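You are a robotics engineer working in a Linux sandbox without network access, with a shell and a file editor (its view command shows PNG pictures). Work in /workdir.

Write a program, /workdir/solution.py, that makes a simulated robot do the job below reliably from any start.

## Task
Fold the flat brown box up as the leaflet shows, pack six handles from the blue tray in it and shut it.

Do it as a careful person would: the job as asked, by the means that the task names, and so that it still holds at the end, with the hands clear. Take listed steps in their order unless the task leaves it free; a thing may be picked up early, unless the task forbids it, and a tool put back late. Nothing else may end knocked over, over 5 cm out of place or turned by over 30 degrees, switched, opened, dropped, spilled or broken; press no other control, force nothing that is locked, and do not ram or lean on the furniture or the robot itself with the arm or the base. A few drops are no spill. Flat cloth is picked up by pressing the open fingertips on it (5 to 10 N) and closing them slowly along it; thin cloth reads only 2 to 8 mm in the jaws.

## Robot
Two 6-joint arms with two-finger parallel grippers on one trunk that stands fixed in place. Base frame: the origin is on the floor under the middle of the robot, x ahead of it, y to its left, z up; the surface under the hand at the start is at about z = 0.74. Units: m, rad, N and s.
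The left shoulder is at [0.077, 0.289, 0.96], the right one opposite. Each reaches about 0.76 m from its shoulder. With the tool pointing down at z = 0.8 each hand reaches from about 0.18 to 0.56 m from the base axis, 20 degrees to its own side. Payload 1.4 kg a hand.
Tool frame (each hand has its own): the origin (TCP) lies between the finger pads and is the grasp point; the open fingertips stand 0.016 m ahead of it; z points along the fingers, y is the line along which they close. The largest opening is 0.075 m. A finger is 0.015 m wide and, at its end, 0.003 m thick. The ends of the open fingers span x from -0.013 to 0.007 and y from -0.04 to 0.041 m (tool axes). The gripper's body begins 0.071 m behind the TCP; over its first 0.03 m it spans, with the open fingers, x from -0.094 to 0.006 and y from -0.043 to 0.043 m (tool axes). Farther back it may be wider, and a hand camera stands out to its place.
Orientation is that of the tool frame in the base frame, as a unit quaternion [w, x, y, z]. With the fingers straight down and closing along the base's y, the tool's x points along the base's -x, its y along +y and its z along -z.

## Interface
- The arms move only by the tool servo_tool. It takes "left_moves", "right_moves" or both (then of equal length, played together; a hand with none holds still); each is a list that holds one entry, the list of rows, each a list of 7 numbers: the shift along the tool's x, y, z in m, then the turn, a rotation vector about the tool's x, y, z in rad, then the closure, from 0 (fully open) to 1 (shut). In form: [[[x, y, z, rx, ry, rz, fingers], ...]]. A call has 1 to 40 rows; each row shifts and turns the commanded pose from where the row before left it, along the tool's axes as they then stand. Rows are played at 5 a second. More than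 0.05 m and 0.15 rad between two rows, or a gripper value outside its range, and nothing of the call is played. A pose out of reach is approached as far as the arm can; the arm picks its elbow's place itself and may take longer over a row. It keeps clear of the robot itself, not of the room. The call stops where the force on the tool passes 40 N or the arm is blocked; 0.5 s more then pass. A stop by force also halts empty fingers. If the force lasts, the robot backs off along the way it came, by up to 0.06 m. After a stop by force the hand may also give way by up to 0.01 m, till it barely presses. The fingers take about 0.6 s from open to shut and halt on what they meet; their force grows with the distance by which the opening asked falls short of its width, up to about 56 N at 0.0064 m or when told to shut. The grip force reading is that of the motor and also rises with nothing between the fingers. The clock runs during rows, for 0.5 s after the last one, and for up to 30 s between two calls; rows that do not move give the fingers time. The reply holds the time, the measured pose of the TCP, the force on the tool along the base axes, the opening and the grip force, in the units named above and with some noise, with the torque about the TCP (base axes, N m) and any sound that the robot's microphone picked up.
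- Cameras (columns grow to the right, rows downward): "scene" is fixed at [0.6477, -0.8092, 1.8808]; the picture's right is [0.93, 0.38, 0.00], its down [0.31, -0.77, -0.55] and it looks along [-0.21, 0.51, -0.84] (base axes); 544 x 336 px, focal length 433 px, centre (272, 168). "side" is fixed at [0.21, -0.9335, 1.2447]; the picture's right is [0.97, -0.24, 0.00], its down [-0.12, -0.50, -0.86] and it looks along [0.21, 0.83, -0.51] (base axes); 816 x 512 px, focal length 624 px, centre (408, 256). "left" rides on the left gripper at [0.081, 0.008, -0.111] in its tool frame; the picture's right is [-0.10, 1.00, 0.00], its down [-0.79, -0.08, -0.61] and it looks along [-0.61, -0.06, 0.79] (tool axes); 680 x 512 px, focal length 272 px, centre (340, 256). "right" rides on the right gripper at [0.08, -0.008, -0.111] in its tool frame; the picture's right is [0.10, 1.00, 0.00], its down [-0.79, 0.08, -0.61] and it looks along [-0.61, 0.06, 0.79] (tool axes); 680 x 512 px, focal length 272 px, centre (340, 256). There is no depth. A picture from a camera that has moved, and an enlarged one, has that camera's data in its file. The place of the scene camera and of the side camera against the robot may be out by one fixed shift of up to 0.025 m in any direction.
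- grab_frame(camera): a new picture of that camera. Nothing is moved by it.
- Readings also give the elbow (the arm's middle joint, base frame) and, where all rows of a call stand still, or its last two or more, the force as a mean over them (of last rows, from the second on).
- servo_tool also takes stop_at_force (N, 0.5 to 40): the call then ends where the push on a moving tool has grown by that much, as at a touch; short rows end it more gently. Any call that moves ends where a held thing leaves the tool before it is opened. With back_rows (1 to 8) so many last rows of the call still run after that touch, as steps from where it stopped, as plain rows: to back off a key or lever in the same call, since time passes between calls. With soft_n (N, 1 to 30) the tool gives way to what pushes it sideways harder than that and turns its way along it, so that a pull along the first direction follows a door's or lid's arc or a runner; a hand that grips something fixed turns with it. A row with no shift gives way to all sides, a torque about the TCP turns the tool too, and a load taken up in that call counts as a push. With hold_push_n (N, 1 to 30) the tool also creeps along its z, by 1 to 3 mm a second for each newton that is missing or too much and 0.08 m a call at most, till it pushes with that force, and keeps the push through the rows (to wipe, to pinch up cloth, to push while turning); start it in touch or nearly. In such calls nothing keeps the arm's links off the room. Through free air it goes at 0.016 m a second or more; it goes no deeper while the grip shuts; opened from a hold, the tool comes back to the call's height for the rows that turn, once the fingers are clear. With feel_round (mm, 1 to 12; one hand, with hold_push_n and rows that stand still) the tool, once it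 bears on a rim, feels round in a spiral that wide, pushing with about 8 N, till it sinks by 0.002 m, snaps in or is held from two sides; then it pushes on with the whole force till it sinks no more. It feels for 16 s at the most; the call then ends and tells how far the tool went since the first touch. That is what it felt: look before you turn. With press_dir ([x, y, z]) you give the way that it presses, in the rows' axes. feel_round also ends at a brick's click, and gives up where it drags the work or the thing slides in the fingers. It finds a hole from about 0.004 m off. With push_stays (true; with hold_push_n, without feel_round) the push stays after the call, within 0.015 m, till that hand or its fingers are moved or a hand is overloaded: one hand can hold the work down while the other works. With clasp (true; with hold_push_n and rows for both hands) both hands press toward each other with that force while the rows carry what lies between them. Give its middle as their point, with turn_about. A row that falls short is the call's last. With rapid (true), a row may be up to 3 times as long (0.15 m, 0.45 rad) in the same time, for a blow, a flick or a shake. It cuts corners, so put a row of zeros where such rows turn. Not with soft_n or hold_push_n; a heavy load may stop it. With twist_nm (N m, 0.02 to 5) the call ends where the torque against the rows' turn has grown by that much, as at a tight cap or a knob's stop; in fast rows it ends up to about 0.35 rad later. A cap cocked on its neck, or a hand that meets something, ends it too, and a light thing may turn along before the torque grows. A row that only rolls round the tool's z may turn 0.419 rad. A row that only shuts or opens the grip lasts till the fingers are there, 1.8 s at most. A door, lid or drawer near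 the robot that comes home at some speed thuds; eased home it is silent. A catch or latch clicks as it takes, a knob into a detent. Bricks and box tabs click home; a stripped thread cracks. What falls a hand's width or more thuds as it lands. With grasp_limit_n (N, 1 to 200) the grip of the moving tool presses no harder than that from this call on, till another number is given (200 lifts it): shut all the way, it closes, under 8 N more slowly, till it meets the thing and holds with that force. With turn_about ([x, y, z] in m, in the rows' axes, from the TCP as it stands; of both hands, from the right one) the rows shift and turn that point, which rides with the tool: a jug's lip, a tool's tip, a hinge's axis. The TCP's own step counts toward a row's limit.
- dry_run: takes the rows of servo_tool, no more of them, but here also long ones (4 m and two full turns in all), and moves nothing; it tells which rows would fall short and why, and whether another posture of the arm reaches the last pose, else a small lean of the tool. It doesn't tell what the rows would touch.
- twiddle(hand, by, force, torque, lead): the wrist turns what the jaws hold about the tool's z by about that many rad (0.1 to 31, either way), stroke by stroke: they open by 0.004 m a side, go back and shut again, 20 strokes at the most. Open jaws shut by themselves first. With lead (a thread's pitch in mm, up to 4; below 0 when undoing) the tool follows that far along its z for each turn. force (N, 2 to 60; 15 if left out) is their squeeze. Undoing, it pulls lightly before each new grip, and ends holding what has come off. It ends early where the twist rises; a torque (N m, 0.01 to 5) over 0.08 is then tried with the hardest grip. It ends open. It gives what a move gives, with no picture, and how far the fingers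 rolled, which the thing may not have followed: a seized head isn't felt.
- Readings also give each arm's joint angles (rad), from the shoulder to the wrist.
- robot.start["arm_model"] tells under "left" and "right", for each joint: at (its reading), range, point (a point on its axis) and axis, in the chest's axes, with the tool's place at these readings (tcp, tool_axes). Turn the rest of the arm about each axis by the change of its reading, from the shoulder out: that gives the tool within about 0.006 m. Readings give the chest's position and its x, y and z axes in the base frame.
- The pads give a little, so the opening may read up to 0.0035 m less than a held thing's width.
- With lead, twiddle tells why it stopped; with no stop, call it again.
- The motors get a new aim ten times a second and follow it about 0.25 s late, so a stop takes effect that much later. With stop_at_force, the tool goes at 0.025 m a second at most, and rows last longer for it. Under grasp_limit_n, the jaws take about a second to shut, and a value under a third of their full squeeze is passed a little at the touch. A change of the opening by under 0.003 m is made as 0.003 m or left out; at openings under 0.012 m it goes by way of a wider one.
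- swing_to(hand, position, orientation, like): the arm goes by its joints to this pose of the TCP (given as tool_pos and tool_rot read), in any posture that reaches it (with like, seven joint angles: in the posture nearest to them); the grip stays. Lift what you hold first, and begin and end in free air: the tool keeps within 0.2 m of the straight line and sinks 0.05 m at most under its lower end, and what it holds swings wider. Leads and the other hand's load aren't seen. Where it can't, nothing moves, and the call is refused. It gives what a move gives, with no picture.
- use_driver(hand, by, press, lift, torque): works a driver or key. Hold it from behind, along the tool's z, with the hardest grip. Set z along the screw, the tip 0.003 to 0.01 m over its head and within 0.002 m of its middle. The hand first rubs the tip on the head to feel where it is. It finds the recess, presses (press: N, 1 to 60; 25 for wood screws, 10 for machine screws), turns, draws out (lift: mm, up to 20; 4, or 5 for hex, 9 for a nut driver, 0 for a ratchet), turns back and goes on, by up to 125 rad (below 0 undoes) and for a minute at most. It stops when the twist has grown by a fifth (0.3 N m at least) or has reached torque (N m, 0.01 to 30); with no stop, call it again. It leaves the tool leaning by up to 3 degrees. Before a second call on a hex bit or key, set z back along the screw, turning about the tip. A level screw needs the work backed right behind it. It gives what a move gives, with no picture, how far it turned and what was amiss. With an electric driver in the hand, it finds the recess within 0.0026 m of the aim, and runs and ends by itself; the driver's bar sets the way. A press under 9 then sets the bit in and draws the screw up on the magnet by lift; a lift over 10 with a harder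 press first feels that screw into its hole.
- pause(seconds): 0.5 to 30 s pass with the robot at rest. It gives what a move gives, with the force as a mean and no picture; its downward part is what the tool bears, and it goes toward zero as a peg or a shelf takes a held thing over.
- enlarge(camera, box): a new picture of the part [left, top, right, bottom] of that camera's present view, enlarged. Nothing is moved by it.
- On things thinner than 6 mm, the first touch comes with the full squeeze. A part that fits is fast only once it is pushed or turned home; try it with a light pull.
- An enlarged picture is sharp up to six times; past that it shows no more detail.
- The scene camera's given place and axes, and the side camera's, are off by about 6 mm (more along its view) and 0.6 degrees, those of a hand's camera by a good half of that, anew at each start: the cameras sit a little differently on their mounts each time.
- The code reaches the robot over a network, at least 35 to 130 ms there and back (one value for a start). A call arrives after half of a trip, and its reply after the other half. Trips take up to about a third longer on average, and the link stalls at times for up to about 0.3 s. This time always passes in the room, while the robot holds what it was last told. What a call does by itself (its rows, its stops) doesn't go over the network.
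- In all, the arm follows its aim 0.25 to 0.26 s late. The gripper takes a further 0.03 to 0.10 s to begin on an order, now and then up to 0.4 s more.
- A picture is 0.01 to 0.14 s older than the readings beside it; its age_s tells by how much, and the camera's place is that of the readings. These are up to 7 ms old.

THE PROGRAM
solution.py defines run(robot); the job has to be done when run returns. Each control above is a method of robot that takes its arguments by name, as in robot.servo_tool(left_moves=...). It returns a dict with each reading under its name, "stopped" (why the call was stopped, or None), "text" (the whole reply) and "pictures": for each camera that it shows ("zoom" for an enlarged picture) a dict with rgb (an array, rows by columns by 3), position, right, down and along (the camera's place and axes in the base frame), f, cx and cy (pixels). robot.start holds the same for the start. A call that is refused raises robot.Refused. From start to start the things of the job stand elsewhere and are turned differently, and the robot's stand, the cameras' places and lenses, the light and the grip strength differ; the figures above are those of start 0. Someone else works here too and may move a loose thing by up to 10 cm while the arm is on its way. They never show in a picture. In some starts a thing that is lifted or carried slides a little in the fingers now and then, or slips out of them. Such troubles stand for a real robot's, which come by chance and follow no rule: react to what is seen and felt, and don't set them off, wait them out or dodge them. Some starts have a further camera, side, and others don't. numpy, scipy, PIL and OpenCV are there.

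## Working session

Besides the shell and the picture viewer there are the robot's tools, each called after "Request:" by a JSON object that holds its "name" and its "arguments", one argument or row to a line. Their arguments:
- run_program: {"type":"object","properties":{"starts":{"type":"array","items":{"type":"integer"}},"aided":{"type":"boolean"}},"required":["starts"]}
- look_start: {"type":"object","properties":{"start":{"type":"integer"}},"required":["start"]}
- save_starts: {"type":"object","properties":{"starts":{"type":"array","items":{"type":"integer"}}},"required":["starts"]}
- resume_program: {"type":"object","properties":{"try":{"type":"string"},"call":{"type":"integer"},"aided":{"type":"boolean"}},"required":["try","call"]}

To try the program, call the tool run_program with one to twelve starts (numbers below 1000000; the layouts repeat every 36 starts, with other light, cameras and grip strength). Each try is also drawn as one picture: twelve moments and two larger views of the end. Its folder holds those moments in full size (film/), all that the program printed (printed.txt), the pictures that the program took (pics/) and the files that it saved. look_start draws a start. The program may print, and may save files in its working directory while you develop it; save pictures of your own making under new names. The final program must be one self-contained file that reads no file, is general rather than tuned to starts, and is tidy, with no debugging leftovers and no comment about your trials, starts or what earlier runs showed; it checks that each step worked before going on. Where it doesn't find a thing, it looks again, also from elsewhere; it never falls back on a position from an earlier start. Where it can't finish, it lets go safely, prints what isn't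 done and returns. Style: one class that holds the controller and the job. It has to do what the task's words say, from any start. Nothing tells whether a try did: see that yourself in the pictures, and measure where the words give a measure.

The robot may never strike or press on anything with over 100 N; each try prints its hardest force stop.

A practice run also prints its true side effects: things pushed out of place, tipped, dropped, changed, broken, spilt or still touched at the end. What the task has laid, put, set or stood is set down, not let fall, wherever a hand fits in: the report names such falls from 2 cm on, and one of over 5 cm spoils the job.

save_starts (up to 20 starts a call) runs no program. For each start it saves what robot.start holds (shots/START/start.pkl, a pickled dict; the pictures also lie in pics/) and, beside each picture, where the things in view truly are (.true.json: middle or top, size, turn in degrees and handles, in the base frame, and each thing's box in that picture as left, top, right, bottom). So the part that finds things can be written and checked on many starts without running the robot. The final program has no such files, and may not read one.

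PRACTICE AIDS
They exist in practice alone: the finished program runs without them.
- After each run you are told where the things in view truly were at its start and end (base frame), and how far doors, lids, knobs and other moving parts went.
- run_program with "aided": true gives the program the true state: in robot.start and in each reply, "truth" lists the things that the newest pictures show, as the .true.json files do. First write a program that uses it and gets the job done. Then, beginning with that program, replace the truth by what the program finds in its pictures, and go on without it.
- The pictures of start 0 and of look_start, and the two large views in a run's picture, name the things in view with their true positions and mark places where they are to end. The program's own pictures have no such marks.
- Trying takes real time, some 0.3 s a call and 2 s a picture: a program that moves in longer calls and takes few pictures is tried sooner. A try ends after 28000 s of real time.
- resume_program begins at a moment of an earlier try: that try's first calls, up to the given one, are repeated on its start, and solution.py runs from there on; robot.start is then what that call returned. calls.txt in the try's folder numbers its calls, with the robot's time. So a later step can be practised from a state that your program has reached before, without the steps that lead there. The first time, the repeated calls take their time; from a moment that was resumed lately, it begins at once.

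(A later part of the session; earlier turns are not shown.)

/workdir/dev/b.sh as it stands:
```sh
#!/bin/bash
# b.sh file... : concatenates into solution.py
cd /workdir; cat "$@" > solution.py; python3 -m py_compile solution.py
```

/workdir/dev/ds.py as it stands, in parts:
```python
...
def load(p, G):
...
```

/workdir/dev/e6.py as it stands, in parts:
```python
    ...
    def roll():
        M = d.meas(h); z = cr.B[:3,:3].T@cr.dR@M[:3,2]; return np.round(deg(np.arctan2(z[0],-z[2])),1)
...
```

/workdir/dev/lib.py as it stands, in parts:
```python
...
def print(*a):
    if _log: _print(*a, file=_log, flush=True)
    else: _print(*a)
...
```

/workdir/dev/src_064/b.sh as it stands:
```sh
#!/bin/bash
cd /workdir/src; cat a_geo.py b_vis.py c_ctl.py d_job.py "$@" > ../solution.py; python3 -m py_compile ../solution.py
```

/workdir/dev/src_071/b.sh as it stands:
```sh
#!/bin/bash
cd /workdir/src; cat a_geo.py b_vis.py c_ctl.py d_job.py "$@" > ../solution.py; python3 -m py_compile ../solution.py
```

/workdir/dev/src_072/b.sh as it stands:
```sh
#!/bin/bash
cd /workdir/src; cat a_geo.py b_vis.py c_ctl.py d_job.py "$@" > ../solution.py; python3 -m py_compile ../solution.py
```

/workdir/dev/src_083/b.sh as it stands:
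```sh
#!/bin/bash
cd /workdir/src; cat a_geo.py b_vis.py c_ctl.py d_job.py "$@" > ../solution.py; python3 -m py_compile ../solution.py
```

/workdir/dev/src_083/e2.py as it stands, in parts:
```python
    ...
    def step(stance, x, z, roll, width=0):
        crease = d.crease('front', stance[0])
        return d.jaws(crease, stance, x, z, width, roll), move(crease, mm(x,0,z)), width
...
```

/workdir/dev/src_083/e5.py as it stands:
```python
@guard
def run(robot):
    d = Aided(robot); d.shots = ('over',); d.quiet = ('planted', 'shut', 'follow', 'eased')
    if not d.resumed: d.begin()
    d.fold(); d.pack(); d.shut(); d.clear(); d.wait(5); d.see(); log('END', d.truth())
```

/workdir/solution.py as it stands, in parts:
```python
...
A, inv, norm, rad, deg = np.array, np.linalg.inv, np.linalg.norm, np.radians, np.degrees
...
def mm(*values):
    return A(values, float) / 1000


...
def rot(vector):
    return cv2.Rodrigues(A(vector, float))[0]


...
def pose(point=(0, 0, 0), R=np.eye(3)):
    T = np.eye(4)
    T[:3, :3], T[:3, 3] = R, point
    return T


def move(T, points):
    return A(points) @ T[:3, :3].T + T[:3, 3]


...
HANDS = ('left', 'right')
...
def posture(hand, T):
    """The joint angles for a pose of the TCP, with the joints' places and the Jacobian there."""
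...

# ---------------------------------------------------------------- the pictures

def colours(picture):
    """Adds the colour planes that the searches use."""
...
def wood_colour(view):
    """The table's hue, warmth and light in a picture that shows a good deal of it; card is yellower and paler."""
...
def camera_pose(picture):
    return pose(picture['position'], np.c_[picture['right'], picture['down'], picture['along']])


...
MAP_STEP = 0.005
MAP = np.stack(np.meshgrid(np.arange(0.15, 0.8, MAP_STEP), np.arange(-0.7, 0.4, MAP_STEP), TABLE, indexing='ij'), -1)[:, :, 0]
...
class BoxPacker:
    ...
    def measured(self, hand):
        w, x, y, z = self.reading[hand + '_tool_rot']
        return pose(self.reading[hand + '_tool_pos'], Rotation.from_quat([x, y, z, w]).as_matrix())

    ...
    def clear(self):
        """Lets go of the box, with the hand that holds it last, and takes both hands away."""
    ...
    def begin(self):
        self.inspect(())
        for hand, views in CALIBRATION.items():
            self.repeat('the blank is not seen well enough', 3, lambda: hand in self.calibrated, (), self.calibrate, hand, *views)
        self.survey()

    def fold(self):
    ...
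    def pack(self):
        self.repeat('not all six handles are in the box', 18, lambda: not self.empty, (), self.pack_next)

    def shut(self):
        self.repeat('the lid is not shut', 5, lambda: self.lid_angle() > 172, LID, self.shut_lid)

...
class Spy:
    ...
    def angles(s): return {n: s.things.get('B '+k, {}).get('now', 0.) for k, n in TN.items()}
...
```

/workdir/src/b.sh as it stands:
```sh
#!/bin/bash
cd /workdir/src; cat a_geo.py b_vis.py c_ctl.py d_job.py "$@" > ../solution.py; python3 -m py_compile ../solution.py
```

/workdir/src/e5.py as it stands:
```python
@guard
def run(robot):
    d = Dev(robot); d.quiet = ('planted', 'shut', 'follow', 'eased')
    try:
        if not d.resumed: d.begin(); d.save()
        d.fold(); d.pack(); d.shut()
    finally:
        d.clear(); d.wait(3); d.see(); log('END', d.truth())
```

```bash
cd /workdir; sed -n 371,730p src/d_job.py
```

```text
            if self.clicks:
                break
        self.let_go('left')
        self.doubt(4, 2)
        self.angles.update(front=90, rim=80, inner=100)
        self.look('left', ['front', 'rim', 'inner'])
        self.note('off', 'left')

    # ------------------------------------------------------------ the lid

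    def push_lid(self, stance, length, back, lid, short, roll, force):
        """One step with the shut fingers behind the lid, short of a point that lies this far along it."""
        place = self.fingers_at('back', stance, *behind((48.2, length), (back, lid), short, roll), roll)
        self.follow('right', *place, force * A([0, np.sin(rad(back + lid)), np.cos(rad(back + lid))]))

    def lid_reaches(self):
        return [self.reach('right', 'back', (0,), (0, -12, 12), ((258, 8, -42), (190, 65, -52), (75, 110, -62), (-60, 140, -55)), checked=1, force=(0, 2, 0)),
                self.hold_reach('left', ('front',), (0,), (0, -12, 12, -24, 24), force=(0, -2, -18))]

    def raise_lid(self):
        """The left hand tips the box, so that the right one gets under the lid and can fold it up with the back wall."""
        pushing, holding = self.lid_reaches()
        self.arrange(LID_STATION, swept=[(0, -343), (0, 95)])
        stance, wall = self.choose_both(pushing, holding)
        at = lambda x, z, roll=-42: self.fingers_at('back', stance, x, z, roll)
        self.approach('right', raised(at(258, 8)[0], 50), 0)
        self.look('right')
        self.hold(holding, wall)
        self.settle('right', at(258, 8)[0])
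        self.go('left', self.aim('left', raised(turn_about(mm(0, 78, 0), [-rad(7), 0, 0]) @ self.grasp['left'], 1)), rest=1)
        self.go('right', *[self.aim('right', at(x, 7)[0]) for x in (243, 228, 212)])
        self.press_on('left', self.grasp['left'], [0, -2, -18])
        self.note('st', 'right')
        for step in ((7, 7, 20, -42, 1), (12, 12, 32, -46, 1), (16, 20, 48, -52, 1), (19, 30, 62, -58, 1), (21, 40, 74, -62, 1), (22, 46, 84, -62, 1.2)):
            self.push_lid(stance, 181.7, *step)
        self.note('st', 'right')
        for k, back in enumerate((33, 45, 57, 69, 80, 84)):
            self.push_lid(stance, 101 + 2.5 * k, back, 44, 0, -61 + k, 1.5)
            self.note('st', 'right')
        self.wait(3)
        self.go('right', *[self.aim('right', at(*behind((48.2, 112), angles, 0, -100), -58)[0]) for angles in ((68, 36), (52, 27), (36, 17), (25, 5))],
                self.aim('right', at(205, 100, -50)[0]), rest=1)
        self.let_go('left')
        self.angles.update(back=42, lid=20)
        self.inspect(LID)
        self.note('off', 'left')

    def open_lid(self):
        """Pushes a lid that leans over the box back again, while the left hand holds the box by its rim."""
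        back, lid = self.angles['back'], self.angles['lid']
        keys = [(*behind((48.2, 142.3, 12), (back * share, lid * share, self.angles['flap']), 0, -100), 0) for share in (1, 0.85, 0.7, 0.55, 0.4, 0.25)]
        keys = [(keys[0][0] - 25, keys[0][1] + 45, 0), (keys[0][0] - 25, keys[0][1], 0)] + keys
        stance, side = self.choose_both(self.reach('right', 'back', (0,), (0, -12, 12, -24, 24, -36, 36), keys, checked=1), self.shut_reaches()[1])
        self.approach('left', raised(self.on_rim(side, 10, 53), 45), 0)
        self.look('left')
        self.pin_rim(side)
        self.approach('right', self.fingers_at('back', stance, *keys[0])[0], 0)
        self.settle('right', self.fingers_at('back', stance, *keys[1])[0])
        for key in keys[2:]:
            self.follow('right', *self.fingers_at('back', stance, *key), A([0, -1, -0.5]), 2)
        self.wait(3)
        self.go('right', *[self.aim('right', self.fingers_at('back', stance, x - 10, z, roll)[0]) for x, z, roll in keys[:3:-1]])
        self.lift_off('right', 50)
        self.unpin()
        self.angles.update(back=back * 0.6, lid=lid * 0.6)
        self.inspect(LID)
        self.note('off', 'left')

    def astride(self, stance, lid):
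        """One fingertip backs the upright back wall, and the other one holds the lid at an angle."""
        x, z = behind((48.2, np.interp(lid, (30, 66), (62, 56))), (90, lid), 0, -100)
        return self.fingers_at('back', stance, x + 1, z + 1, -deg(np.arctan2(z - 38.5, 0.4 - x)), np.hypot(z - 38.5, 0.4 - x))

    def lower_lid(self, stance, lid, ahead, down):
        """One step with the lid, which is pressed down while the back wall is pushed ahead."""
        tip, at, width = self.astride(stance, lid)
        self.follow('right', tip, at, width, A([0, ahead, -down]), 2.5, A([*at[:2], 0.04]))

    def yielded(self, stance, lid):
        """How far the fingertip behind the back wall is ahead of its place."""
        tip, at, _ = self.astride(stance, lid)
        return move(self.tip('right') @ inv(tip), 2 * tip[:3, 3] - at)[1] - (2 * tip[:3, 3] - at)[1]

    def lid_angle(self):
        return self.angles['back'] + self.angles['lid']

    def on_flap(self, stance, lid, flap, length, off=0, shift=0):
        """The shut fingertips on the flap's outside, this far from its crease."""
        x, z = behind((48.2, 142.3, length), (90, lid, flap), 0, -100) + off * A([np.sin(rad(90 + lid + flap)), -np.cos(rad(90 + lid + flap))])
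        return self.fingers_at('front', stance, -153 - x + 1.5 + shift * 1000, max(z, 55), -55)

    def on_rim(self, side, x, z, roll=-48):
        return self.fingers_at('front', side, x, z, roll)[0]

    def pin_rim(self, side):
        self.holder = 'left'
        self.settle('left', self.on_rim(side, -4, 62))
        self.press_on('left', self.on_rim(side, -4, 53), [0, 0, -14])
        self.note('pinned', 'left')

    def under_lid(self):
        """The fingertips' way down behind the leaning lid, to its lower end."""
        angles = self.angles['back'], self.angles['lid']
        return [(behind((48.2, 142.3), angles, 0, -100)[0] + 28, 115, -60),
                *[(*behind((48.2, length), angles, 0, -100) + [20, 0], -60) for length in (70, 35)], (60, 34, -60)]

    def shut_reaches(self):
        keys = (*self.under_lid(), (47, 34, -60), (1, 38, -42), (-37, 98, -58, 72), (-69, 54, -13, 72))
        return [self.reach('right', 'back', (0,), (0, -12, 12), keys, checked=1, force=(0, 6, -4), loaded=slice(4, None)),
                self.reach('left', 'front', (0,), (0, -12, 12, -22, 22), ((-5, 53, -48), (25, 135, -55), (-20, 100, -55), (-13, 58, -55)),
                           card=self.card(NAMES), force=(0, -6, -3))]

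    def shut_lid(self):
        """The right hand folds the lid down, while the left one holds the box and then tucks the flap in."""
        self.repeat('the lid is not open', 3, lambda: self.lid_angle() < 85, LID, self.open_lid)
        self.crease_flap()
        self.arrange(LID_STATION)
        stance, side = self.choose_both(*self.shut_reaches())
        self.park('right')
        self.approach('left', raised(self.on_rim(side, -4, 53), 45), 0)
        self.look('left')
        self.pin_rim(side)
        way = [self.fingers_at('back', stance, *key)[0] for key in self.under_lid()]
        self.approach('right', way[0], 0)
        self.go('right', *[self.aim('right', tip) for tip in way[1:]], rest=1)
        for x, z, roll, inward, up in STAND_UP:
            self.follow('right', *self.fingers_at('back', stance, x, z, roll), A([0, inward, up]))
        self.note('st', 'right')
        for steps in (LOWERING, LOWERING[-3:], LOWERING[-3:]):
            self.extra['right'] = np.zeros(3)
            for step in steps:
                self.lower_lid(stance, *step)
            self.note('st', 'right')
            self.lift_off('left', 12)
            self.go('left', *[self.aim('left', self.on_rim(side, *key)) for key in ((35, 66), (45, 120, -55))], rest=1)
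            self.doubt(4, 1.5)
            self.angles.update(back=88, lid=65)
            self.look('left', ['lid'])
            lag = self.yielded(stance, 66)
            self.note('st', 'right', round(self.angles['back']), round(self.angles['lid']), round(lag * 1000))
            if self.lid_angle() > 149 and lag > -0.008:
                self.note('save')
                return self.tuck_flap(stance, side)
            self.go('left', self.aim('left', self.on_rim(side, 35, 66)))
            self.pin_rim(side)
        raise Lost('the lid does not come down')

    def tuck_flap(self, stance, side):
        start, rest = self.lid_angle() - 90, self.angles['flap']
        shift = -0.048 * np.cos(rad(self.angles['back']))
        self.settle('left', self.on_flap(side, start, rest, 25, 16, shift)[0])
        self.note('st', 'left')
        bending = [(start, flap) for flap in (*np.arange(rest + 2, 100, 13), 106)]
        for lid, flap in bending + [(lid, 106 - (lid - 66) / 3) for lid in (start, *np.arange(start + 3, 77, 3.5), 79, 80)]:
            tip, at, _ = self.on_flap(side, lid, min(flap, 106), 25, 0, shift)
            force = min(0.15 * (flap - rest), 6.5) * unit(mm(0, -76.5, 49.6) - at) - 0.8 * UP
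            self.follow('left', tip, at, 0, force, 3)
            self.lower_lid(stance, lid + 3 * (flap > 100), 0.8 - 0.9 * force[1], 2 + (flap > 100))
            shift = self.yielded(stance, lid + 3 * (flap > 100)) if flap > rest + 20 else shift
            self.note('st', 'left', round(lid), round(flap), round(shift * 1000))
        self.note('save')
        self.lower_lid(stance, 80, 4.5, 3.5)
        self.go('left', self.aim('left', self.tip('left') @ pose(mm(0, 0, -4))), rest=1)
        self.lower_lid(stance, 82, 2, 4.5)
        self.go('left', *[self.aim('left', self.on_rim(side, x, z, -55)) for x, z in ((10, 66), (30, 100))], rest=1)
        self.note('st', 'right')
        for step in ((86, 2, 5), (89, 2, 5.5), (90, 2, 5.5)):
            self.lower_lid(stance, *step)
            self.note('st', 'right')
        self.note('save')
        self.go('right', self.aim('right', self.tip('right')), self.aim('right', pose(mm(0, -6, 8)) @ self.tip('right')))
        self.note('st', 'right')
        self.lift_off('right', 140)
        self.angles.update(back=88, lid=92, flap=87)
        self.inspect(LID)
        self.note('off', 'right')

    # ------------------------------------------------------------ the handles

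    def over_handle(self, centre, heading, pitch):
        """The tip pose (box frame) that holds a handle at this place and heading (base frame)."""
        R = rot(UP * heading) @ rot([0, -rad(pitch), 0]) @ axes(-UP, [-1, 0, 0])
        return inv(self.B) @ pose(centre, R) @ pose([0, 0, 0.004])

    def pick_reach(self, hand, handle):
        ways = [(handle[3] + np.pi * k, turn, pitch) for k in (-1, 0, 1) for turn in (0, -12, 12) for pitch in (0, 12, 24, 35, 43)]
        tip = lambda way: self.over_handle(handle[:3], way[0] + rad(way[1]), way[2])
        return Reach(hand, ways, lambda way: [tip(way), raised(tip(way), 55)], lambda way: way[2] / 400 + abs(way[1]) / 300, self.card())

    def put_reach(self, hand, slot, pitches):
        tip = lambda pitch: self.over_handle(move(self.B, mm(*slot, 17.5)), self.state[-1], pitch)
        return Reach(hand, pitches, lambda pitch: [tip(pitch), raised(tip(pitch), 60)], lambda pitch: abs(pitch - pitches[0]) / 200, self.card())

    def in_box(self, handle):
        return (abs(move(inv(self.B), handle[:3])[:2]) < [0.088, 0.078]).all()

    def plan_handle(self, handle, slot):
        """The hand that suits a handle and its place best, how it takes the handle and its pitch when laying it down."""
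        plans = []
        for hand in HANDS:
            reach = self.pick_reach(hand, handle)
            for pitch in (0, 12, 24, 35, 43):
                take = self.rate(reach._replace(options=[way for way in reach.options if way[2] == pitch]), 0)[0]
                put = self.rate(self.put_reach(hand, slot, [p for p in (pitch, pitch - 12, pitch + 12) if p == pitch or -1 < p < 37]), 0)[0]
                plans.append((take.worth + put.worth, hand, take.option, put.option))
        self.note('plan', None, np.round(handle, 3), slot, max(plans))
        return max(plans)[1:]

    def set_down(self, hand, tip):
        self.settle(hand, raised(tip, 34))
        self.go(hand, *[self.aim(hand, raised(tip, z)) for z in (24, 15, 8, 4, 0, -3)], rest=1)
        self.note('put', hand)

    def pack_handle(self, handle, slot):
        """Takes a handle and lays it down at its place in the box, or back where it was if the box has moved."""
        hand, way, pitch = self.plan_handle(handle, slot)
        self.chosen = [(hand, way)]
        self.park(HANDS[hand == 'left'])
        grasp = lambda: self.over_handle(handle[:3], way[0] + rad(way[1]), way[2])
        self.approach(hand, raised(grasp(), 55) @ pose(mm(0, 0, -15)), 60)
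        view = self.picture(hand)
        near = min(find_handles(view, *self.cameras([view])), key=lambda found: norm(found[:2] - handle[:2]), default=None)
        if near is None or norm(near[:2] - handle[:2]) > 0.025:
            return self.loose.clear()
        turn = (near[3] - handle[3] + np.pi / 2) % np.pi - np.pi / 2
        if abs(turn) > 0.6:
            return self.loose.insert(0, near)
        handle, way = near, (way[0] + turn, *way[1:])
        self.grip(hand, 38 if self.in_box(handle) else 56)
        self.settle(hand, raised(grasp(), 26))
        self.settle(hand, grasp())
        self.grip(hand, 0, grasp_limit_n=25)
        self.note('took', hand)
        holding, lay = lambda: 21 < self.gap(hand) < 34, self.put_reach(hand, slot, [pitch]).poses
        try:
            if holding():
                self.lift_off(hand, 30)
                self.approach(hand, lay(pitch)[1], 0, TABLE + 0.085)
                self.look(hand)
        except Lost:
            if holding():
                self.approach(hand, raised(grasp(), 55), 0, TABLE + 0.085)
                self.set_down(hand, grasp())
            raise
        else:
            if holding():
                self.set_down(hand, lay(pitch)[0])
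            else:
                self.loose.clear()
        finally:
            self.grip(hand, max(34, self.gap(hand) + 7), rest=1)
            self.lift_off(hand, 60)

    def count_handles(self):
        """Looks into the box: which places in it are empty, and which handles lie askew in it."""
        def misplaced(handle, slot):
            turn = (handle[3] - self.state[-1] + np.pi / 2) % np.pi - np.pi / 2
            return max(*abs(move(inv(self.B), handle[:3])[:2] - mm(*slot)) / [0.015, 0.008], abs(turn) / 0.4)

        view = self.view_from('right', (30, 0, 150), 0, 0)
        self.doubt(2, 1)
        self.accept([view], self.interpret([view], [self.state[-3:]], (), CLOSE))
        inside = [handle for handle in find_handles(view, *self.cameras([view])) if self.in_box(handle)]
        self.note('inside', None, *[np.round([*move(inv(self.B), h[:3])[:2] * 1000, deg(h[3] - self.state[-1])]) for h in inside])
        leeway = 1.8 if len(inside) >= 6 else 1
        self.empty = [slot for slot in SLOTS if all(misplaced(handle, slot) > leeway for handle in inside)]
        self.askew = [handle for handle in inside if all(misplaced(handle, slot) > leeway for slot in SLOTS)]

    def search_handles(self):
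        """The handles outside the box, those in the tray first, from the first view that shows any."""
        for hand, x, y, pitch in (('left', 0.42, 0.14, 15), ('left', 0.31, 0.14, 0), ('left', 0.44, 0.3, 20), ('right', 0.42, -0.25, 15),
                                  ('right', 0.3, -0.2, 0), ('left', 0.44, -0.02, 25)):
            self.park(HANDS[hand == 'left'])
            view, C = self.overlook(hand, x, y, pitch)
            around = lambda handle: pixels(view, C, handle[:3] + mm(*itertools.product((-30, 0, 30), (-30, 0, 30), (-15,))))
            found = [handle for handle in find_handles(view, C) if not self.in_box(handle) and handle[0] < 0.75 and abs(handle[1]) < 0.6]
            if found:
                return sorted(found, key=lambda handle: handle[0] + (sample(view['blue'], around(handle), 0).sum() < 2))
        raise Unfinished('no further handle is found')

    def pack_next(self):
        self.count_handles()
        if self.empty:
            self.arrange(LID_STATION)
            self.loose = self.loose or ([] if self.askew else self.search_handles())
            self.pack_handle(self.askew[0] if self.askew else self.loose.pop(0), self.empty[0])

    # ------------------------------------------------------------ the job

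    def repeat(self, failure, tries, done, hinges, step, *arguments):
        """Does a step until it shows as done; where the box is not as expected, lets go and looks for it first."""
        while not done():
            tries -= 1
            if tries < 0:
                raise Unfinished(failure)
            try:
                step(*arguments)
            except Lost as trouble:
                self.note('lost', None, trouble)
                self.shunned.update(self.chosen)
                self.clear()
                self.inspect(hinges)
            self.note('save')
        self.shunned.clear()

    def clear(self):
        """Lets go of the box, with the hand that holds it last, and takes both hands away."""
        for leave in (lambda hand: self.tip(hand)[2, 3] < 0.11 and self.let_go(hand, 80), self.park):
            for hand in sorted(HANDS, key=lambda hand: hand == self.holder) * 2:
                try:
                    leave(hand)
                except Lost:
                    self.note('lost', None, 'while clearing')

    def begin(self):
        self.inspect(())
        for hand, views in CALIBRATION.items():
            self.repeat('the blank is not seen well enough', 3, lambda: hand in self.calibrated, (), self.calibrate, hand, *views)
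        self.survey()

    def fold(self):
        up = lambda name, angle: lambda: self.angles[name] > angle
        for name in ('near side', 'far side'):
            self.repeat('the %s does not stay up' % name, 9, up(name, 77), [name], self.fold_side, name)
        for name in EARS:
            self.repeat('the %s does not stay in' % name, 5, up(name, 84), PANELS[name]['chain'], self.fold_ear, name)
        self.repeat('the front wall is not raised', 4, up('front', 28), FRONT[:3], self.raise_front)
        self.repeat('the front wall is not locked', 5, lambda: self.angles['front'] > 80 and self.clicks, FRONT[:3], self.roll_front)
        self.repeat('the back wall is not raised', 4, up('back', 25), LID, self.raise_lid)
        for name in ('far wing', 'near wing'):
            self.repeat('the %s does not stay in' % name, 6, up(name, 85), PANELS[name]['chain'], self.fold_wing, name)
        self.crease_flap()

    def crease_flap(self):
        self.repeat('the flap is not creased', 4, lambda: self.angles['flap'] > 42, LID, self.fold_flap)

    def pack(self):
        self.repeat('not all six handles are in the box', 18, lambda: not self.empty, (), self.pack_next)

    def shut(self):
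        self.repeat('the lid is not shut', 5, lambda: self.lid_angle() > 172, LID, self.shut_lid)

    def work(self):
        try:
            for stage in (self.begin, self.fold, self.pack, self.shut):
                stage()
            print('The box is folded, holds the six handles and is shut.')
        except (Unfinished, Lost, self.robot.Refused) as failure:
            print('The job is not done: %s.' % failure)
        finally:
            self.clear()
```

```bash
cd /workdir; cat dev/mock.py; cat dev/t.sh dev/l.sh; ls runs | tail -8; df -h /workdir | tail -1; du -sh runs
```

```text
import sys,os,pickle
os.chdir('/tmp'); exec(open('/workdir/solution.py').read())
log=print
L=pickle.load(open('/workdir/dev/lay.pkl','rb'))
class Fake:
    Refused=Exception
    def __init__(s,i): s.start=pickle.load(open('/workdir/shots/%d/start.pkl'%i,'rb')); s.r=dict(s.start,stopped=None,text=''); s.n=s.rows=0; s.low=2.2
    def servo_tool(s,**k):
        s.n+=1
        for h in HANDS:
            for row in k.get(h+'_moves',[[]])[0]:
                w,x,y,z=s.r[h+'_tool_rot']; T=pose(s.r[h+'_tool_pos'],Rotation.from_quat([x,y,z,w]).as_matrix())@pose(row[:3],rot(row[3:6])); s.rows+=1
                assert norm(row[:3])<=.05 and norm(row[3:6])<=.15
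                r=posture(h,T)['room']
                if r<-0.1: s.bad=min(getattr(s,'bad',0),r)
                s.r[h+'_tool_pos']=T[:3,3]; s.r[h+'_tool_rot']=np.roll(Rotation.from_matrix(T[:3,:3]).as_quat(),1); s.r[h+'_finger_gap']=max(s.low,75*(1-row[6]))/1000
        return dict(s.r)
    def pause(s,**k): return dict(s.r)
class Mock(BoxPacker):
    def note(s,tag,hand=None,*w):
        if getattr(s.robot,'bad',0): print('   OUT',s.step,tag,round(s.robot.bad,2)); s.robot.bad=0
        if tag=='choose':
            r,f=float(w[1].split()[1]),min(float(w[1].split()[3]),float((w[1].split()+[0,99])[5])-12)
            if r<0.14 or f<-4 or V: print('  ',s.step,hand,*w)
        elif tag in('arrange','tight'): print('  ',s.step,tag,*w)
        elif tag=='plan' and (V or w[-1][[0,2]].min()<.14 or w[-1][[1,3]].min()<.001): print('  ',*w)
    def repeat(s,f,t,done,step,*a): s.step=step.__name__+' '+str(a[0] if a and isinstance(a[0],str) else ''); super().repeat(f,t,done,step,*a)
    def nip_side(s,name,reach): super().nip_side(name,reach); s.angles[name]=14
    def look(s,*a,**k): pass
    def survey(s):
        l=s.l; P=MAP[...,:2].astype(np.float32); free=np.ones(MAP.shape[:2],np.uint8); cell=lambda Q: np.int32(((Q[:,:2]-MAP[0,0,:2])/MAP_STEP)[:,::-1])
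        cv2.fillConvexPoly(free,cell(l['tray']),0); free[(MAP[...,0]>l['xmax']+0.012)&(MAP[...,1]<0.02)]=0; free[MAP[...,1]<-0.62]=0
        s.table_edge=min(.37,l['place'][0]-0.135); s.free=(cv2.distanceTransform(free,2,5)-cv2.distanceTransform(1-free,2,5))*MAP_STEP; s.park('left')
    def see_handles(s,hand): return s.H
    def contents(s,hand): s.step='pack'; return s.done,[]
    def search_handles(s): return sorted(s.H,key=lambda h:h[0])
    def pack_handle(s,h,slot): s.done.append(np.r_[move(s.B,mm(*slot,17)),0]); s.robot.low=26; r=super().pack_handle(h,slot); s.robot.low=2.2; return r
V=len(sys.argv)>2
for i in eval(sys.argv[1]):
    r=Fake(i); d=Mock(r); d.l=L[i]; d.step='cal'; d.done=[]; d.H=[np.r_[h[:3],rad(h[3]%180-90)] for h in L[i]['H']]; print(i,np.round(L[i]['place']*[1000,1000,57.3]))
    t=time.time(); d.start_estimate(L[i]['place'],[.002,.002,.01]); d.park('left'); d.calibrate(); d.survey(); exec(os.environ.get('DO','d.fold(); d.pack(); r.low=2; d.shut(); d.clear()')); print('   calls',r.n,'rows',r.rows,'%.0f s'%(time.time()-t),flush=True)
#!/bin/bash
# t.sh run start [from-call] : the log without the routine lines
f=$(ls -d /workdir/runs/$1*_start$2 | tail -1)/log.txt
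awk -v n=${3:-0} '{ if (match($0, /#[0-9]+/)) c=substr($0,RSTART+1,RLENGTH-1)+0; if (c>=n) print }' $f | grep -v -E "^-- ck|survey|^st |^pinned|^hold|^pinch|^over|^took|^put|plan |${4:-choose}" | sed -E 's/np.float64//g; s/out of reach, approached as far as the arm can: row [0-9]+//; s/; the commanded pose.*//; s/\[[-0-9 |]+\] F [-0-9]+ [-0-9]+ [-0-9]+ (gap [0-9.]+ g [0-9]+)? ?//' | cut -c1-${W:-150}
#!/bin/bash
# l.sh start-glob 'exclude pattern' [width] [run]: compact logs
cd /workdir; N=${4:-$(ls runs | tail -1 | cut -c1-3)}; for r in runs/${N}_start$1; do echo "== $r"; grep -Ev "${2:-zzz}" $r/log.txt | sed 's/np.float64//g; s/np.int64//g; s/ *$//; s/; the commanded pose.*//; s/, approached as far as the arm can//' | uniq | cut -c1-${3:-140}; done
079_start11
080_start11
081_start11
082_start11
083_start0
083_start19
083_start3
083_start5
/dev/vda        252G  3.9G   78G   5% /
2.3G	runs
```

```bash
cd /workdir; cat > dev/mock.py <<'EOF'
import sys,os,pickle,time
os.chdir('/tmp'); exec(open('/workdir/solution.py').read())
log=print
L=pickle.load(open('/workdir/dev/lay.pkl','rb'))
class Fake:
    class Refused(Exception): pass
    def __init__(s,i): s.start=pickle.load(open('/workdir/shots/%d/start.pkl'%i,'rb')); s.r=dict(s.start,stopped=None,text=''); s.n=s.rows=s.pics=0; s.low=2.2
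    def servo_tool(s,**k):
        s.n+=1
        for h in HANDS:
            for row in k.get(h+'_moves',[[]])[0]:
                w,x,y,z=s.r[h+'_tool_rot']; T=pose(s.r[h+'_tool_pos'],Rotation.from_quat([x,y,z,w]).as_matrix())@pose(row[:3],rot(row[3:6])); s.rows+=1
                assert norm(row[:3])<=.05 and norm(row[3:6])<=.15
                r=posture(h,T)['room']
                if r<-0.1: s.bad=min(getattr(s,'bad',0),r)
                s.r[h+'_tool_pos']=T[:3,3]; s.r[h+'_tool_rot']=np.roll(Rotation.from_matrix(T[:3,:3]).as_quat(),1); s.r[h+'_finger_gap']=max(s.low,75*(1-row[6]))/1000
        return dict(s.r,text='click' if k.get('grasp_limit_n')==200 else '')
    def pause(s,**k): return dict(s.r)
    def grab_frame(s,camera): s.pics+=1; return s.start
class Mock(BoxPacker):
    def note(s,tag,hand=None,*w):
        if getattr(s.robot,'bad',0): print('   OUT',s.step,tag,round(s.robot.bad,2)); s.robot.bad=0
        if tag=='choose':
            r,f=float(w[1].split()[1]),min(float(w[1].split()[3]),float((w[1].split()+[0,99])[5])-12)
            if r<0.14 or f<-4 or V: print('  ',s.step,hand,*w)
        elif tag in('arrange','tight','lost'): print('  ',s.step,tag,*w)
        elif tag=='plan' and (V or w[-1][0]<0.2): print('  ',*w)
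    def repeat(s,f,t,done,hinges,step,*a): s.step=step.__name__+' '+str(a[0] if a and isinstance(a[0],str) else ''); super().repeat(f,t,done,hinges,step,*a)
    def nip_side(s,name,reach): super().nip_side(name,reach); s.angles[name]=14
    def picture(s,hand):
        if hand not in s.mount: s.mount[hand]=inv(pose(s.robot.start[hand+'_tool_pos'],Rotation.from_quat(np.roll(s.robot.start[hand+'_tool_rot'],-1)).as_matrix()))@camera_pose(s.robot.start['pictures'][hand]); s.wood[hand]=wood_colour(colours(s.robot.start['pictures'][hand])); VIEW[hand]=super().picture(hand)
        s.robot.pics+=1; return dict(VIEW[hand],tool=s.measured(hand))
    def interpret(s,views,places,hinges,reaches):
        state=np.r_[np.zeros(6*len(views)),s.state]
        if s.step=='cal': state[-3:]=s.l['place']
        return dict(state=state,cover=s.cover,angles=s.angles,share=.9,good=100)
    def survey(s):
        super().survey()
        l=s.l; P=MAP[...,:2].astype(np.float32); free=np.ones(MAP.shape[:2],np.uint8); cell=lambda Q: np.int32(((Q[:,:2]-MAP[0,0,:2])/MAP_STEP)[:,::-1])
        cv2.fillConvexPoly(free,cell(l['tray']),0); free[(MAP[...,0]>l['xmax']+0.012)&(MAP[...,1]<0.02)]=0; free[MAP[...,1]<-0.62]=0
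        s.table_edge=min(.37,l['place'][0]-0.135); s.free=(cv2.distanceTransform(free,2,5)-cv2.distanceTransform(1-free,2,5))*MAP_STEP
    def pack_handle(s,h,slot):
        s.robot.low=26; super().pack_handle(h,slot); s.robot.low=2.2
        H[:]=[g for g in H if norm(g[:2]-h[:2])>.005]+[np.r_[move(s.B,mm(*slot,17)),s.state[-1]]]
find_handles=lambda view,C: list(H)
V=len(sys.argv)>2
for i in eval(sys.argv[1]):
    VIEW={}; r=Fake(i); d=Mock(r); d.l=L[i]; d.step='cal'; H=[np.r_[h[:3],rad(h[3]%180-90)] for h in L[i]['H']]; print(i,np.round(L[i]['place']*[1000,1000,57.3]))
    t=time.time(); exec(os.environ.get('DO','d.begin(); d.fold(); d.pack(); r.low=2; d.shut(); d.clear()')); print('   calls',r.n,'rows',r.rows,'pics',r.pics,'%.0f s'%(time.time()-t),flush=True)
EOF
bash src/b.sh; timeout 550 python3 dev/mock.py "[0,5]" 2>&1 | tail -50
```

```text
0 [ 385. -231.    0.]
   roll_front  arrange [ 385. -231.    0.] [ 380. -140.  -26.]
   raise_lid  arrange [ 376. -148.  -26.] [ 400. -120.  -24.]
   fold_wing far wing right (((107, -200), -1, 30), 10, 151) room 0.20 free -5 apart 37 share 1.00
   fold_wing near wing right (((-107, -231), -1, 30), 20, 151) room 0.24 free -5 apart 45 share 1.00
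   fold_flap  right (((0, -284), -1, 66), 0, 100) room 0.18 free 3 apart -15 share 1.00
   fold_flap  left ((25, 15), (-15, 20), 180) room 0.20 free 2 apart -15 share 1.00
   calls 441 rows 3014 pics 98 54 s
5 [ 430. -170.    0.]
   fold_side far side arrange [ 430. -170.    0.] [ 390. -190.    4.]
   roll_front  arrange [ 390. -190.    4.] [ 410. -110.  -26.]
   fold_wing far wing right (((107, -200), -1, 30), 10, 151) room 0.26 free -5 apart 37 share 1.00
   fold_wing near wing right (((-107, -231), -1, 30), 20, 151) room 0.27 free -5 apart 43 share 1.00
   fold_flap  right (((0, -284), -1, 66), 0, 100) room 0.13 free -3 apart -21 share 1.00
   fold_flap  left ((0, 15), (-15, 20), 180) room 0.33 free 2 apart -21 share 1.00
   pack_next  tight right 3
   calls 444 rows 3042 pics 102 75 s
```

```bash
cd /workdir; grep -h -A1 "(0, -284)" runs/083_start*/log.txt | sed 's/np.float64//g' | cut -c1-130; bash src/b.sh x_dev.py e5.py
```

```text
   choose right (((0, -284), -1, 78), 0, 100) room 0.11 free 15 apart 13 share 1.00
   choose left ((-25, -5), (-28, 14), 225) room 0.82 free -3 apart 13 share 0.94
--
   choose right (((0, -284), -1, 78), 0, 100) room 0.04 free 15 apart 12 share 1.00
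   choose left ((-25, -5), (-28, 14), 225) room 0.86 free -2 apart 12 share 0.95
--
   choose right (((0, -284), -1, 78), 0, 100) room 0.26 free 15 apart 13 share 1.00
   choose left ((-25, 15), (-28, 14), 180) room 0.70 free 5 apart 13 share 1.00
--
   choose right (((0, -284), 1, 66), 0, 100) room -1.04 free 3 apart -73 share 1.00
   choose left ((25, 15), (-15, 20), 180) room 0.18 free 2 apart -73 share 1.00
--
   choose right (((0, -284), -1, 66), 0, 100) room -0.55 free 15 apart -35 share 1.00
   choose left ((-25, 15), (-28, 14), 90) room 0.88 free -4 apart -35 share 1.00
--
   choose right (((0, -284), -1, 66), 10, 100) room 0.20 free 15 apart -24 share 1.00
   choose left ((-25, 15), (0, 23), 180) room 0.15 free -2 apart -24 share 1.00
--
   choose right (((0, -284), -1, 90), 0, 100) room 0.29 free 16 apart 25 share 1.00
   choose left ((-25, 35), (0, 12), 90) room 0.38 free 5 apart 25 share 1.00
```

Request:
{"name": "run_program", "arguments": {
  "starts": [5,7],
  "aided": true
}}

```text
start 5: the program ran to its end; ended at 1098 s after 523 calls; force stops 0; side effects: none; picture: runs/084_start5/film.png
truly, at the start (base frame, m): flat brown box middle [0.43, -0.17, 0.741], turned 180.0 degrees; handle middle [0.514, 0.126, 0.757], turned -80.0 degrees; flat brown box inside top [0.43, -0.172, 0.743], turned 180.0 degrees; handle middle [0.333, 0.162, 0.757], turned -74.0 degrees; handle middle [0.499, 0.197, 0.757], turned -70.0 degrees; handle middle [0.416, 0.179, 0.757], turned -81.0 degrees; handle middle [0.431, 0.109, 0.757], turned -73.0 degrees; handle middle [0.348, 0.091, 0.757], turned -84.0 degrees; flat brown box right front ear middle [0.32, -0.067, 0.741], turned to -0.0 degrees (shut 90.0, open 0.0); flat brown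 box right side middle [0.319, -0.17, 0.741], turned to 0.0 degrees (shut 90.0, open 0.0); flat brown box front wall middle [0.43, -0.069, 0.741], turned to -0.0 degrees (shut 90.0, open 0.0); flat brown box wall top middle [0.43, -0.042, 0.741], turned to -0.0 degrees (shut 90.0, open 0.0); flat brown box inner wall middle [0.43, -0.015, 0.741], turned to 0.0 degrees (shut 90.0, open 0.0); flat brown box right back ear middle [0.319, -0.27, 0.741], turned to 0.0 degrees (shut 90.0, open 0.0); flat brown box back wall middle [0.43, -0.271, 0.741], turned to -0.0 degrees (shut 90.0, open 0.0); flat brown box left front ear middle [0.541, -0.068, 0.741], turned to -0.0 degrees (shut 90.0, open 0.0)
truly, at the end (base frame, m): flat brown box middle [0.419, -0.103, 0.741], turned 155.0 degrees; handle middle [0.514, 0.126, 0.757], turned -80.0 degrees; flat brown box inside top [0.418, -0.104, 0.743], turned 155.0 degrees; handle middle [0.333, 0.162, 0.757], turned -74.0 degrees; handle middle [0.499, 0.197, 0.757], turned -70.0 degrees; handle middle [0.416, 0.179, 0.757], turned -81.0 degrees; handle middle [0.431, 0.109, 0.757], turned -73.0 degrees; handle middle [0.348, 0.091, 0.757], turned -84.0 degrees; flat brown box lid flap middle [0.344, -0.263, 0.902], turned to 1.1 degrees (shut 90.0, open 0.0); flat brown box lid middle [0.356, -0.236, 0.816], turned to 63.4 degrees (shut 90.0, open 0.0); flat brown box right lid wing middle [0.265, -0.195, 0.819], turned to 0.1 degrees (shut 90.0, open 0.0); flat brown box left lid wing middle [0.447, -0.28, 0.819], turned to 0.1 degrees (shut 90.0, open 0.0); flat brown box back wall middle [0.376, -0.194, 0.745], turned to 7.8 degrees (shut 90.0, open 0.0); flat brown box right back ear middle [0.334, -0.144, 0.766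], turned to 90.9 degrees (shut 90.0, open 0.0); blue tray middle [0.423, 0.144, 0.746], turned -78.0 degrees; flat brown box left back ear middle [0.442, -0.194, 0.766], turned to 90.8 degrees (shut 90.0, open 0.0)
truly, parts that move: flat brown box right front ear turns from 90 (shut) to 0 (open) degrees: -0 at the start, -9.4 to 156.5 on the way, 89.6 at the end; flat brown box right side turns from 90 (shut) to 0 (open) degrees: 0 at the start, 0 to 140.8 on the way, 88.9 at the end; flat brown box front wall turns from 90 (shut) to 0 (open) degrees: -0 at the start, -0 to 91.2 on the way, 89.4 at the end; flat brown box wall top turns from 90 (shut) to 0 (open) degrees: -0 at the start, -0.2 to 98.8 on the way, 83.4 at the end; flat brown box inner wall turns from 90 (shut) to 0 (open) degrees: 0 at the start, 0 to 108.8 on the way, 95.7 at the end; flat brown box right back ear turns from 90 (shut) to 0 (open) degrees: 0 at the start, -9.7 to 156.7 on the way, 90.9 at the end; flat brown box back wall turns from 90 (shut) to 0 (open) degrees: -0 at the start, -1.2 to 7.9 on the way, 7.8 at the end; flat brown box left front ear turns from 90 (shut) to 0 (open) degrees: -0 at the start, -0.8 to 146.6 on the way, 89.6 at the end

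start 7: the program ran to its end; ended at 1237 s after 635 calls; force stops 0; side effects: none; picture: runs/084_start7/film.png
truly, at the start (base frame, m): flat brown box middle [0.405, -0.168, 0.741], turned -167.0 degrees; handle middle [0.383, 0.147, 0.757], turned 82.0 degrees; flat brown box inside top [0.405, -0.169, 0.743], turned -167.0 degrees; handle middle [0.552, 0.128, 0.757], turned 78.0 degrees; handle middle [0.468, 0.137, 0.757], turned 89.0 degrees; handle middle [0.544, 0.056, 0.757], turned 88.0 degrees; handle middle [0.459, 0.066, 0.757], turned 81.0 degrees; handle middle [0.375, 0.076, 0.757], turned 92.0 degrees; flat brown box right front ear middle [0.274, -0.092, 0.741], turned to -0.0 degrees (shut 90.0, open 0.0); flat brown box right side middle [0.297, -0.192, 0.741], turned to -0.0 degrees (shut 90.0, open 0.0); flat brown box front wall middle [0.382, -0.069, 0.741], turned to -0.0 degrees (shut 90.0, open 0.0); blue tray middle [0.463, 0.102, 0.746], turned 84.0 degrees; flat brown box wall top middle [0.376, -0.043, 0.741], turned to -0.0 degrees (shut 90.0, open 0.0); flat brown box inner wall middle [0.37, -0.016, 0.741], turned to 0.0 degrees (shut 90.0, open 0.0); flat brown box right back ear middle [0.319, -0.29, 0.741], turned to 0.0 degrees (shut 90.0, open 0.0); flat brown box back wall middle [0.427, -0.266, 0.741], turned to -0.0 degrees (shut 90.0, open 0.0)
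truly, at the end (base frame, m): flat brown box middle [0.415, -0.11, 0.741], turned 154.0 degrees; handle middle [0.383, 0.147, 0.757], turned 82.0 degrees; flat brown box inside top [0.415, -0.112, 0.743], turned 154.0 degrees; handle middle [0.552, 0.128, 0.757], turned 78.0 degrees; handle middle [0.468, 0.137, 0.757], turned 89.0 degrees; handle middle [0.544, 0.056, 0.757], turned 88.0 degrees; handle middle [0.46, 0.066, 0.757], turned 81.0 degrees; handle middle [0.375, 0.076, 0.757], turned 92.0 degrees; flat brown box lid flap middle [0.339, -0.265, 0.906], turned to 1.1 degrees (shut 90.0, open 0.0); flat brown box lid middle [0.351, -0.241, 0.819], turned to 61.3 degrees (shut 90.0, open 0.0); flat brown box right lid wing middle [0.261, -0.197, 0.822], turned to 0.1 degrees (shut 90.0, open 0.0); flat brown box left lid wing middle [0.44, -0.286, 0.822], turned to 0.1 degrees (shut 90.0, open 0.0); flat brown box back wall middle [0.371, -0.2, 0.746], turned to 11.0 degrees (shut 90.0, open 0.0); flat brown box right back ear middle [0.329, -0.149, 0.766], turned to 90.2 degrees (shut 90.0, open 0.0); flat brown box left back ear middle [0.437, -0.202, 0.766], turned to 90.0 degrees (shut 90.0, open 0.0); flat brown box right side middle [0.338, -0.072, 0.766], turned to 89.2 degrees (shut 90.0, open 0.0)
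truly, parts that move: flat brown box right front ear turns from 90 (shut) to 0 (open) degrees: -0 at the start, -7 to 156.9 on the way, 89.6 at the end; flat brown box right side turns from 90 (shut) to 0 (open) degrees: -0 at the start, -0 to 139.6 on the way, 89.2 at the end; flat brown box front wall turns from 90 (shut) to 0 (open) degrees: -0 at the start, -0.2 to 91.1 on the way, 89.5 at the end; flat brown box wall top turns from 90 (shut) to 0 (open) degrees: -0 at the start, -0.2 to 98.4 on the way, 81.1 at the end; flat brown box inner wall turns from 90 (shut) to 0 (open) degrees: 0 at the start, 0 to 110.5 on the way, 97.9 at the end; flat brown box right back ear turns from 90 (shut) to 0 (open) degrees: 0 at the start, -7.3 to 157.1 on the way, 90.2 at the end; flat brown box back wall turns from 90 (shut) to 0 (open) degrees: -0 at the start, -0.2 to 11 on the way, 11 at the end; flat brown box left front ear turns from 90 (shut) to 0 (open) degrees: -0 at the start, -0.8 to 145.6 on the way, 89.6 at the end
```

```bash
cd /workdir; bash dev/t.sh 084 5; echo; bash dev/t.sh 084 7
```

```text
off     r #32 nipped box 429 -170 0 t0 ns=15
off     r #59 near side box 430 -170 0 t0 ns=82
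   arrange  [ 427. -171.   -0.] [ 390. -190.    4.]
off     r #82 carried [ 386. -192.    4.] box 391 -189 4 t0 
   seen #84 r sh 0.84 good 86 moved 3 4 0 err -2 1 -0.1 |
off     r #91 nipped box 391 -189 4 t0 fs=12
off     r #117 far side box 382 -194 -1 t0 fs=82
   arrange  [ 382. -195.   -1.] [ 390. -190.    4.]
off     r #139 carried [ 393. -190.    3.] box 391 -189 3 t0 
   seen #142 l sh 0.82 good 84 moved -5 0 1 err -3 -1 0.6 |
off     r #159 far front ear box 394 -191 4 t0 ffe=86
off     r #182 far back ear box 394 -191 4 t0 fbe=92
off     r #203 near back ear box 393 -191 4 t0 nbe=92
off     r #226 near front ear box 393 -191 4 t0 nfe=92
off     l #261 box 392 -193 3 t0 front=42
   arrange  [ 391. -194.    4.] [ 410. -110.  -26.]
off     r #285 carried [ 409. -111.  -27.] box 412 -111 -27 t0 
   NOTE 325 heard: click, click
off     l #329 box 410 -120 -27 t0 front=90 rim=81 inner=98 fs=89 ns=89 ffe=90 nfe=90
   seen #377 l sh 0.81 good 221 moved 2 6 1 err -0 -3 -0.2 | back 10 lid 53 flap 5
off     l #377 box 413 -113 -26 t0 back=8 lid=57
   seen #389 r sh 0.85 good 93 moved 1 6 0 err 1 3 -0.2 |
   seen #424 l sh 0.80 good 217 moved -2 -1 -0 err -1 -2 -0.3 | back 12 lid 57 flap 4
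off     l #424 box 412 -111 -26 t0 lid=62
   seen #471 l sh 0.83 good 220 moved 3 2 1 err -1 -2 0.5 | back 10 lid 60 flap 4
off     l #471 box 416 -107 -26 t0 rim=83 inner=96
   seen #520 l sh 0.82 good 220 moved 2 3 0 err -1 -2 0.1 | back 9 lid 61 flap 4
off     l #520 box 419 -103 -25 t0 
END box 419 -103 -25 t0 
UNFINISHED the back wall is not raised

   seen #3 r sh 0.98 good 141 moved -21 6 11 err 4 -6 -2.2 |
   seen #5 r sh 0.97 good 115 moved -4 5 3 err 1 -1 0.3 |
off     r #32 nipped box 404 -168 13 t0 ns=15
off     r #58 near side box 407 -168 14 t0 ns=82
   arrange  [ 403. -170.   14.] [ 390. -190.    4.]
off     r #81 carried [ 387. -193.    4.] box 393 -189 4 t0 
   seen #83 r sh 0.90 good 90 moved 4 5 0 err -2 2 0.1 |
off     r #89 nipped box 390 -190 5 t0 fs=5
off     r #98 nipped box 389 -190 5 t0 fs=14
off     r #125 far side box 389 -191 4 t0 fs=82
off     r #145 far front ear box 392 -193 6 t0 ffe=85
off     r #165 far back ear box 392 -193 6 t0 fbe=92
off     r #184 near back ear box 392 -193 6 t0 nbe=92
off     r #205 near front ear box 392 -193 6 t0 nfe=92
   seen #239 l sh 0.71 good 132 moved 0 -2 0 err 2 2 -0.1 fs 90(83) | front 42
off     l #239 box 390 -197 6 t0 front=41
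   arrange  [ 392. -195.    6.] [ 410. -130.  -26.]
   seen #251 r sh 0.75 good 124 moved -1 0 0 err 1 2 0.0 fs 91(83) |
off     r #262 carried [ 408. -131.  -26.] box 409 -132 -25 t0 
off     l #323 box 407 -142 -26 t0 front=90 rim=70 inner=108 fs=88 ns=88 ffe=90 nfe=90
   arrange  [ 409. -145.  -26.] [ 410. -110.  -26.]
off     r #346 carried [ 411. -109.  -26.] box 411 -109 -26 t0 fs=90
off     l #400 box 409 -116 -27 t0 rim=79 inner=100 nbe=90
   NOTE 438 heard: click, click
off     l #442 box 405 -122 -27 t0 
   seen #490 l sh 0.83 good 219 moved 3 2 -0 err 1 -1 -0.4 | back 14 lid 50 flap 7
off     l #490 box 407 -119 -27 t0 back=11 lid=55
   seen #502 r sh 0.91 good 101 moved -1 6 0 err 0 5 -0.1 |
   seen #537 l sh 0.79 good 207 moved 3 -1 -1 err 1 -1 -0.8 flap 9(1) | back 16 lid 53 flap 9
off     l #537 box 410 -118 -27 t0 lid=59
   seen #549 r sh 0.84 good 91 moved 0 2 -0 err 1 1 -0.9 flap 9(1) |
   seen #584 l sh 0.82 good 211 moved 4 2 -0 err -0 -2 -0.2 flap 9(1) | back 16 lid 55 flap 9
off     l #584 box 414 -114 -27 t0 lid=61
   seen #596 r sh 0.88 good 94 moved 0 2 -0 err 0 0 -0.3 flap 8(1) |
   seen #632 l sh 0.83 good 214 moved 2 2 -0 err 0 -2 -1.0 flap 9(1) | back 16 lid 55 flap 9
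off     l #632 box 415 -110 -26 t0 rim=81 inner=98
END box 415 -110 -26 t0 
UNFINISHED the back wall is not raised
```

```bash
cd /workdir; grep -h "^-- ck" runs/084_start5/log.txt | tr '\n' ' '; echo; awk '/#329/{f=1} f' runs/084_start5/log.txt | sed 's/np.float64//g' | head -24 | cut -c1-150; echo; diff <(sed -n '/def raise_lid/,/def astride/p' dev/src_083/d_job.py) <(sed -n '/def raise_lid/,/def open_lid/p' src/d_job.py)
```

```text
-- ck 9 real 24 -- ck 14 real 37 -- ck 24 real 53 -- ck 32 real 73 -- ck 59 real 147 -- ck 91 real 297 -- ck 117 real 385 -- ck 159 real 526 -- ck 182 real 617 -- ck 203 real 711 -- ck 226 real 802 -- ck 261 real 898 -- ck 315 real 1046 -- ck 329 real 1083 -- ck 377 real 1234 -- ck 424 real 1386 -- ck 471 real 1543 -- ck 520 real 1705 
off     l #329 [-21 59 55|-21 89 55] F 6 -1 -0 gap 30.4 g 0 box 410 -120 -27 t0 front=90 rim=81 inner=98 fs=89 ns=89 ffe=90 nfe=90
-- ck 329 real 1083
   survey  0.23
   choose right (0, -1, -12) room 0.45 free 7 apart 33 share 1.00
   choose left ('front', 0, 1, -24) room 0.51 free 39 apart 33 share 0.99
hold    l #347 [-2 70 20|-2 79 20] F 2 -1 1 gap 8.8 g 50 
st      r #354 [-2 -291 6] F 1 -2 -1  
st      r #360 [-1 -159 110] F 1 -2 -0  
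st      r #361 [0 -142 126] F 1 -0 -1  
st      r #362 [0 -115 139] F 1 0 0  
st      r #363 [-1 -83 147] F -0 -1 -0  
st      r #364 [-0 -52 146] F 1 -2 -0  
st      r #365 [0 -26 141] F -2 -1 0  
st      r #366 [-0 -14 140] F -1 -2 0  
   seen #377 l sh 0.81 good 221 moved 2 6 1 err -0 -3 -0.2 | back 10 lid 53 flap 5
off     l #377 [-88 147 202|-23 184 202] F -1 -0 -0 gap 74.8 g 0 box 413 -113 -26 t0 back=8 lid=57
-- ck 377 real 1234
   survey  0.23
   choose right (0, -1, -12) room 0.46 free 7 apart 29 share 1.00
   choose left ('front', 0, 1, -24) room 0.53 free 39 apart 29 share 1.00
   seen #389 r sh 0.85 good 93 moved 1 6 0 err 1 3 -0.2 |
hold    l #395 [-2 70 20|-2 79 20] F 6 -1 -0 gap 8.8 g 50 
st      r #401 [-0 -290 9] F 0 -1 -0  
st      r #407 [1 -158 111] F 1 -2 -0  

15,16c15
<         for step in ((7, 7, 20, -42, 1), (12, 12, 32, -46, 1), (16, 20, 48, -52, 1), (19, 30, 62, -58, 1), (21, 40, 74, -62, 1), (22, 48, 84, -62, 1),
<                      (20, 54, 103, -62, 1), (18, 56, 123, -62, 1.8), (16, 56, 143, -62, 2.5), (16, 52, 162, -62, 3)):
---
>         for step in ((7, 7, 20, -42, 1), (12, 12, 32, -46, 1), (16, 20, 48, -52, 1), (19, 30, 62, -58, 1), (21, 40, 74, -62, 1), (22, 46, 84, -62, 1.2)):
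19,21c18,23
<         self.stand_back_wall(stance)
<         self.note('st', 'right')
<         self.go('right', *[self.aim('right', at(x, z, -50)[0]) for x, z in ((20, 40), (55, 42), (110, 60), (170, 90), (215, 120))])
---
>         for k, back in enumerate((33, 45, 57, 69, 80, 84)):
>             self.push_lid(stance, 101 + 2.5 * k, back, 44, 0, -61 + k, 1.5)
>             self.note('st', 'right')
>         self.wait(3)
>         self.go('right', *[self.aim('right', at(*behind((48.2, 112), angles, 0, -100), -58)[0]) for angles in ((68, 36), (52, 27), (36, 17), (25, 5))],
>                 self.aim('right', at(205, 100, -50)[0]), rest=1)
23,24c25,26
<         self.angles.update(back=38, lid=10)
<         self.look('left', ['back', 'lid'])
---
>         self.angles.update(back=42, lid=20)
>         self.inspect(LID)
27,31c29
<     def stand_back_wall(self, stance):
<         for x, z, roll, inward, up in STAND_UP:
<             self.follow('right', *self.fingers_at('back', stance, x, z, roll), A([0, inward, up]))
< 
<     def astride(self, stance, lid):
---
>     def open_lid(self):
```

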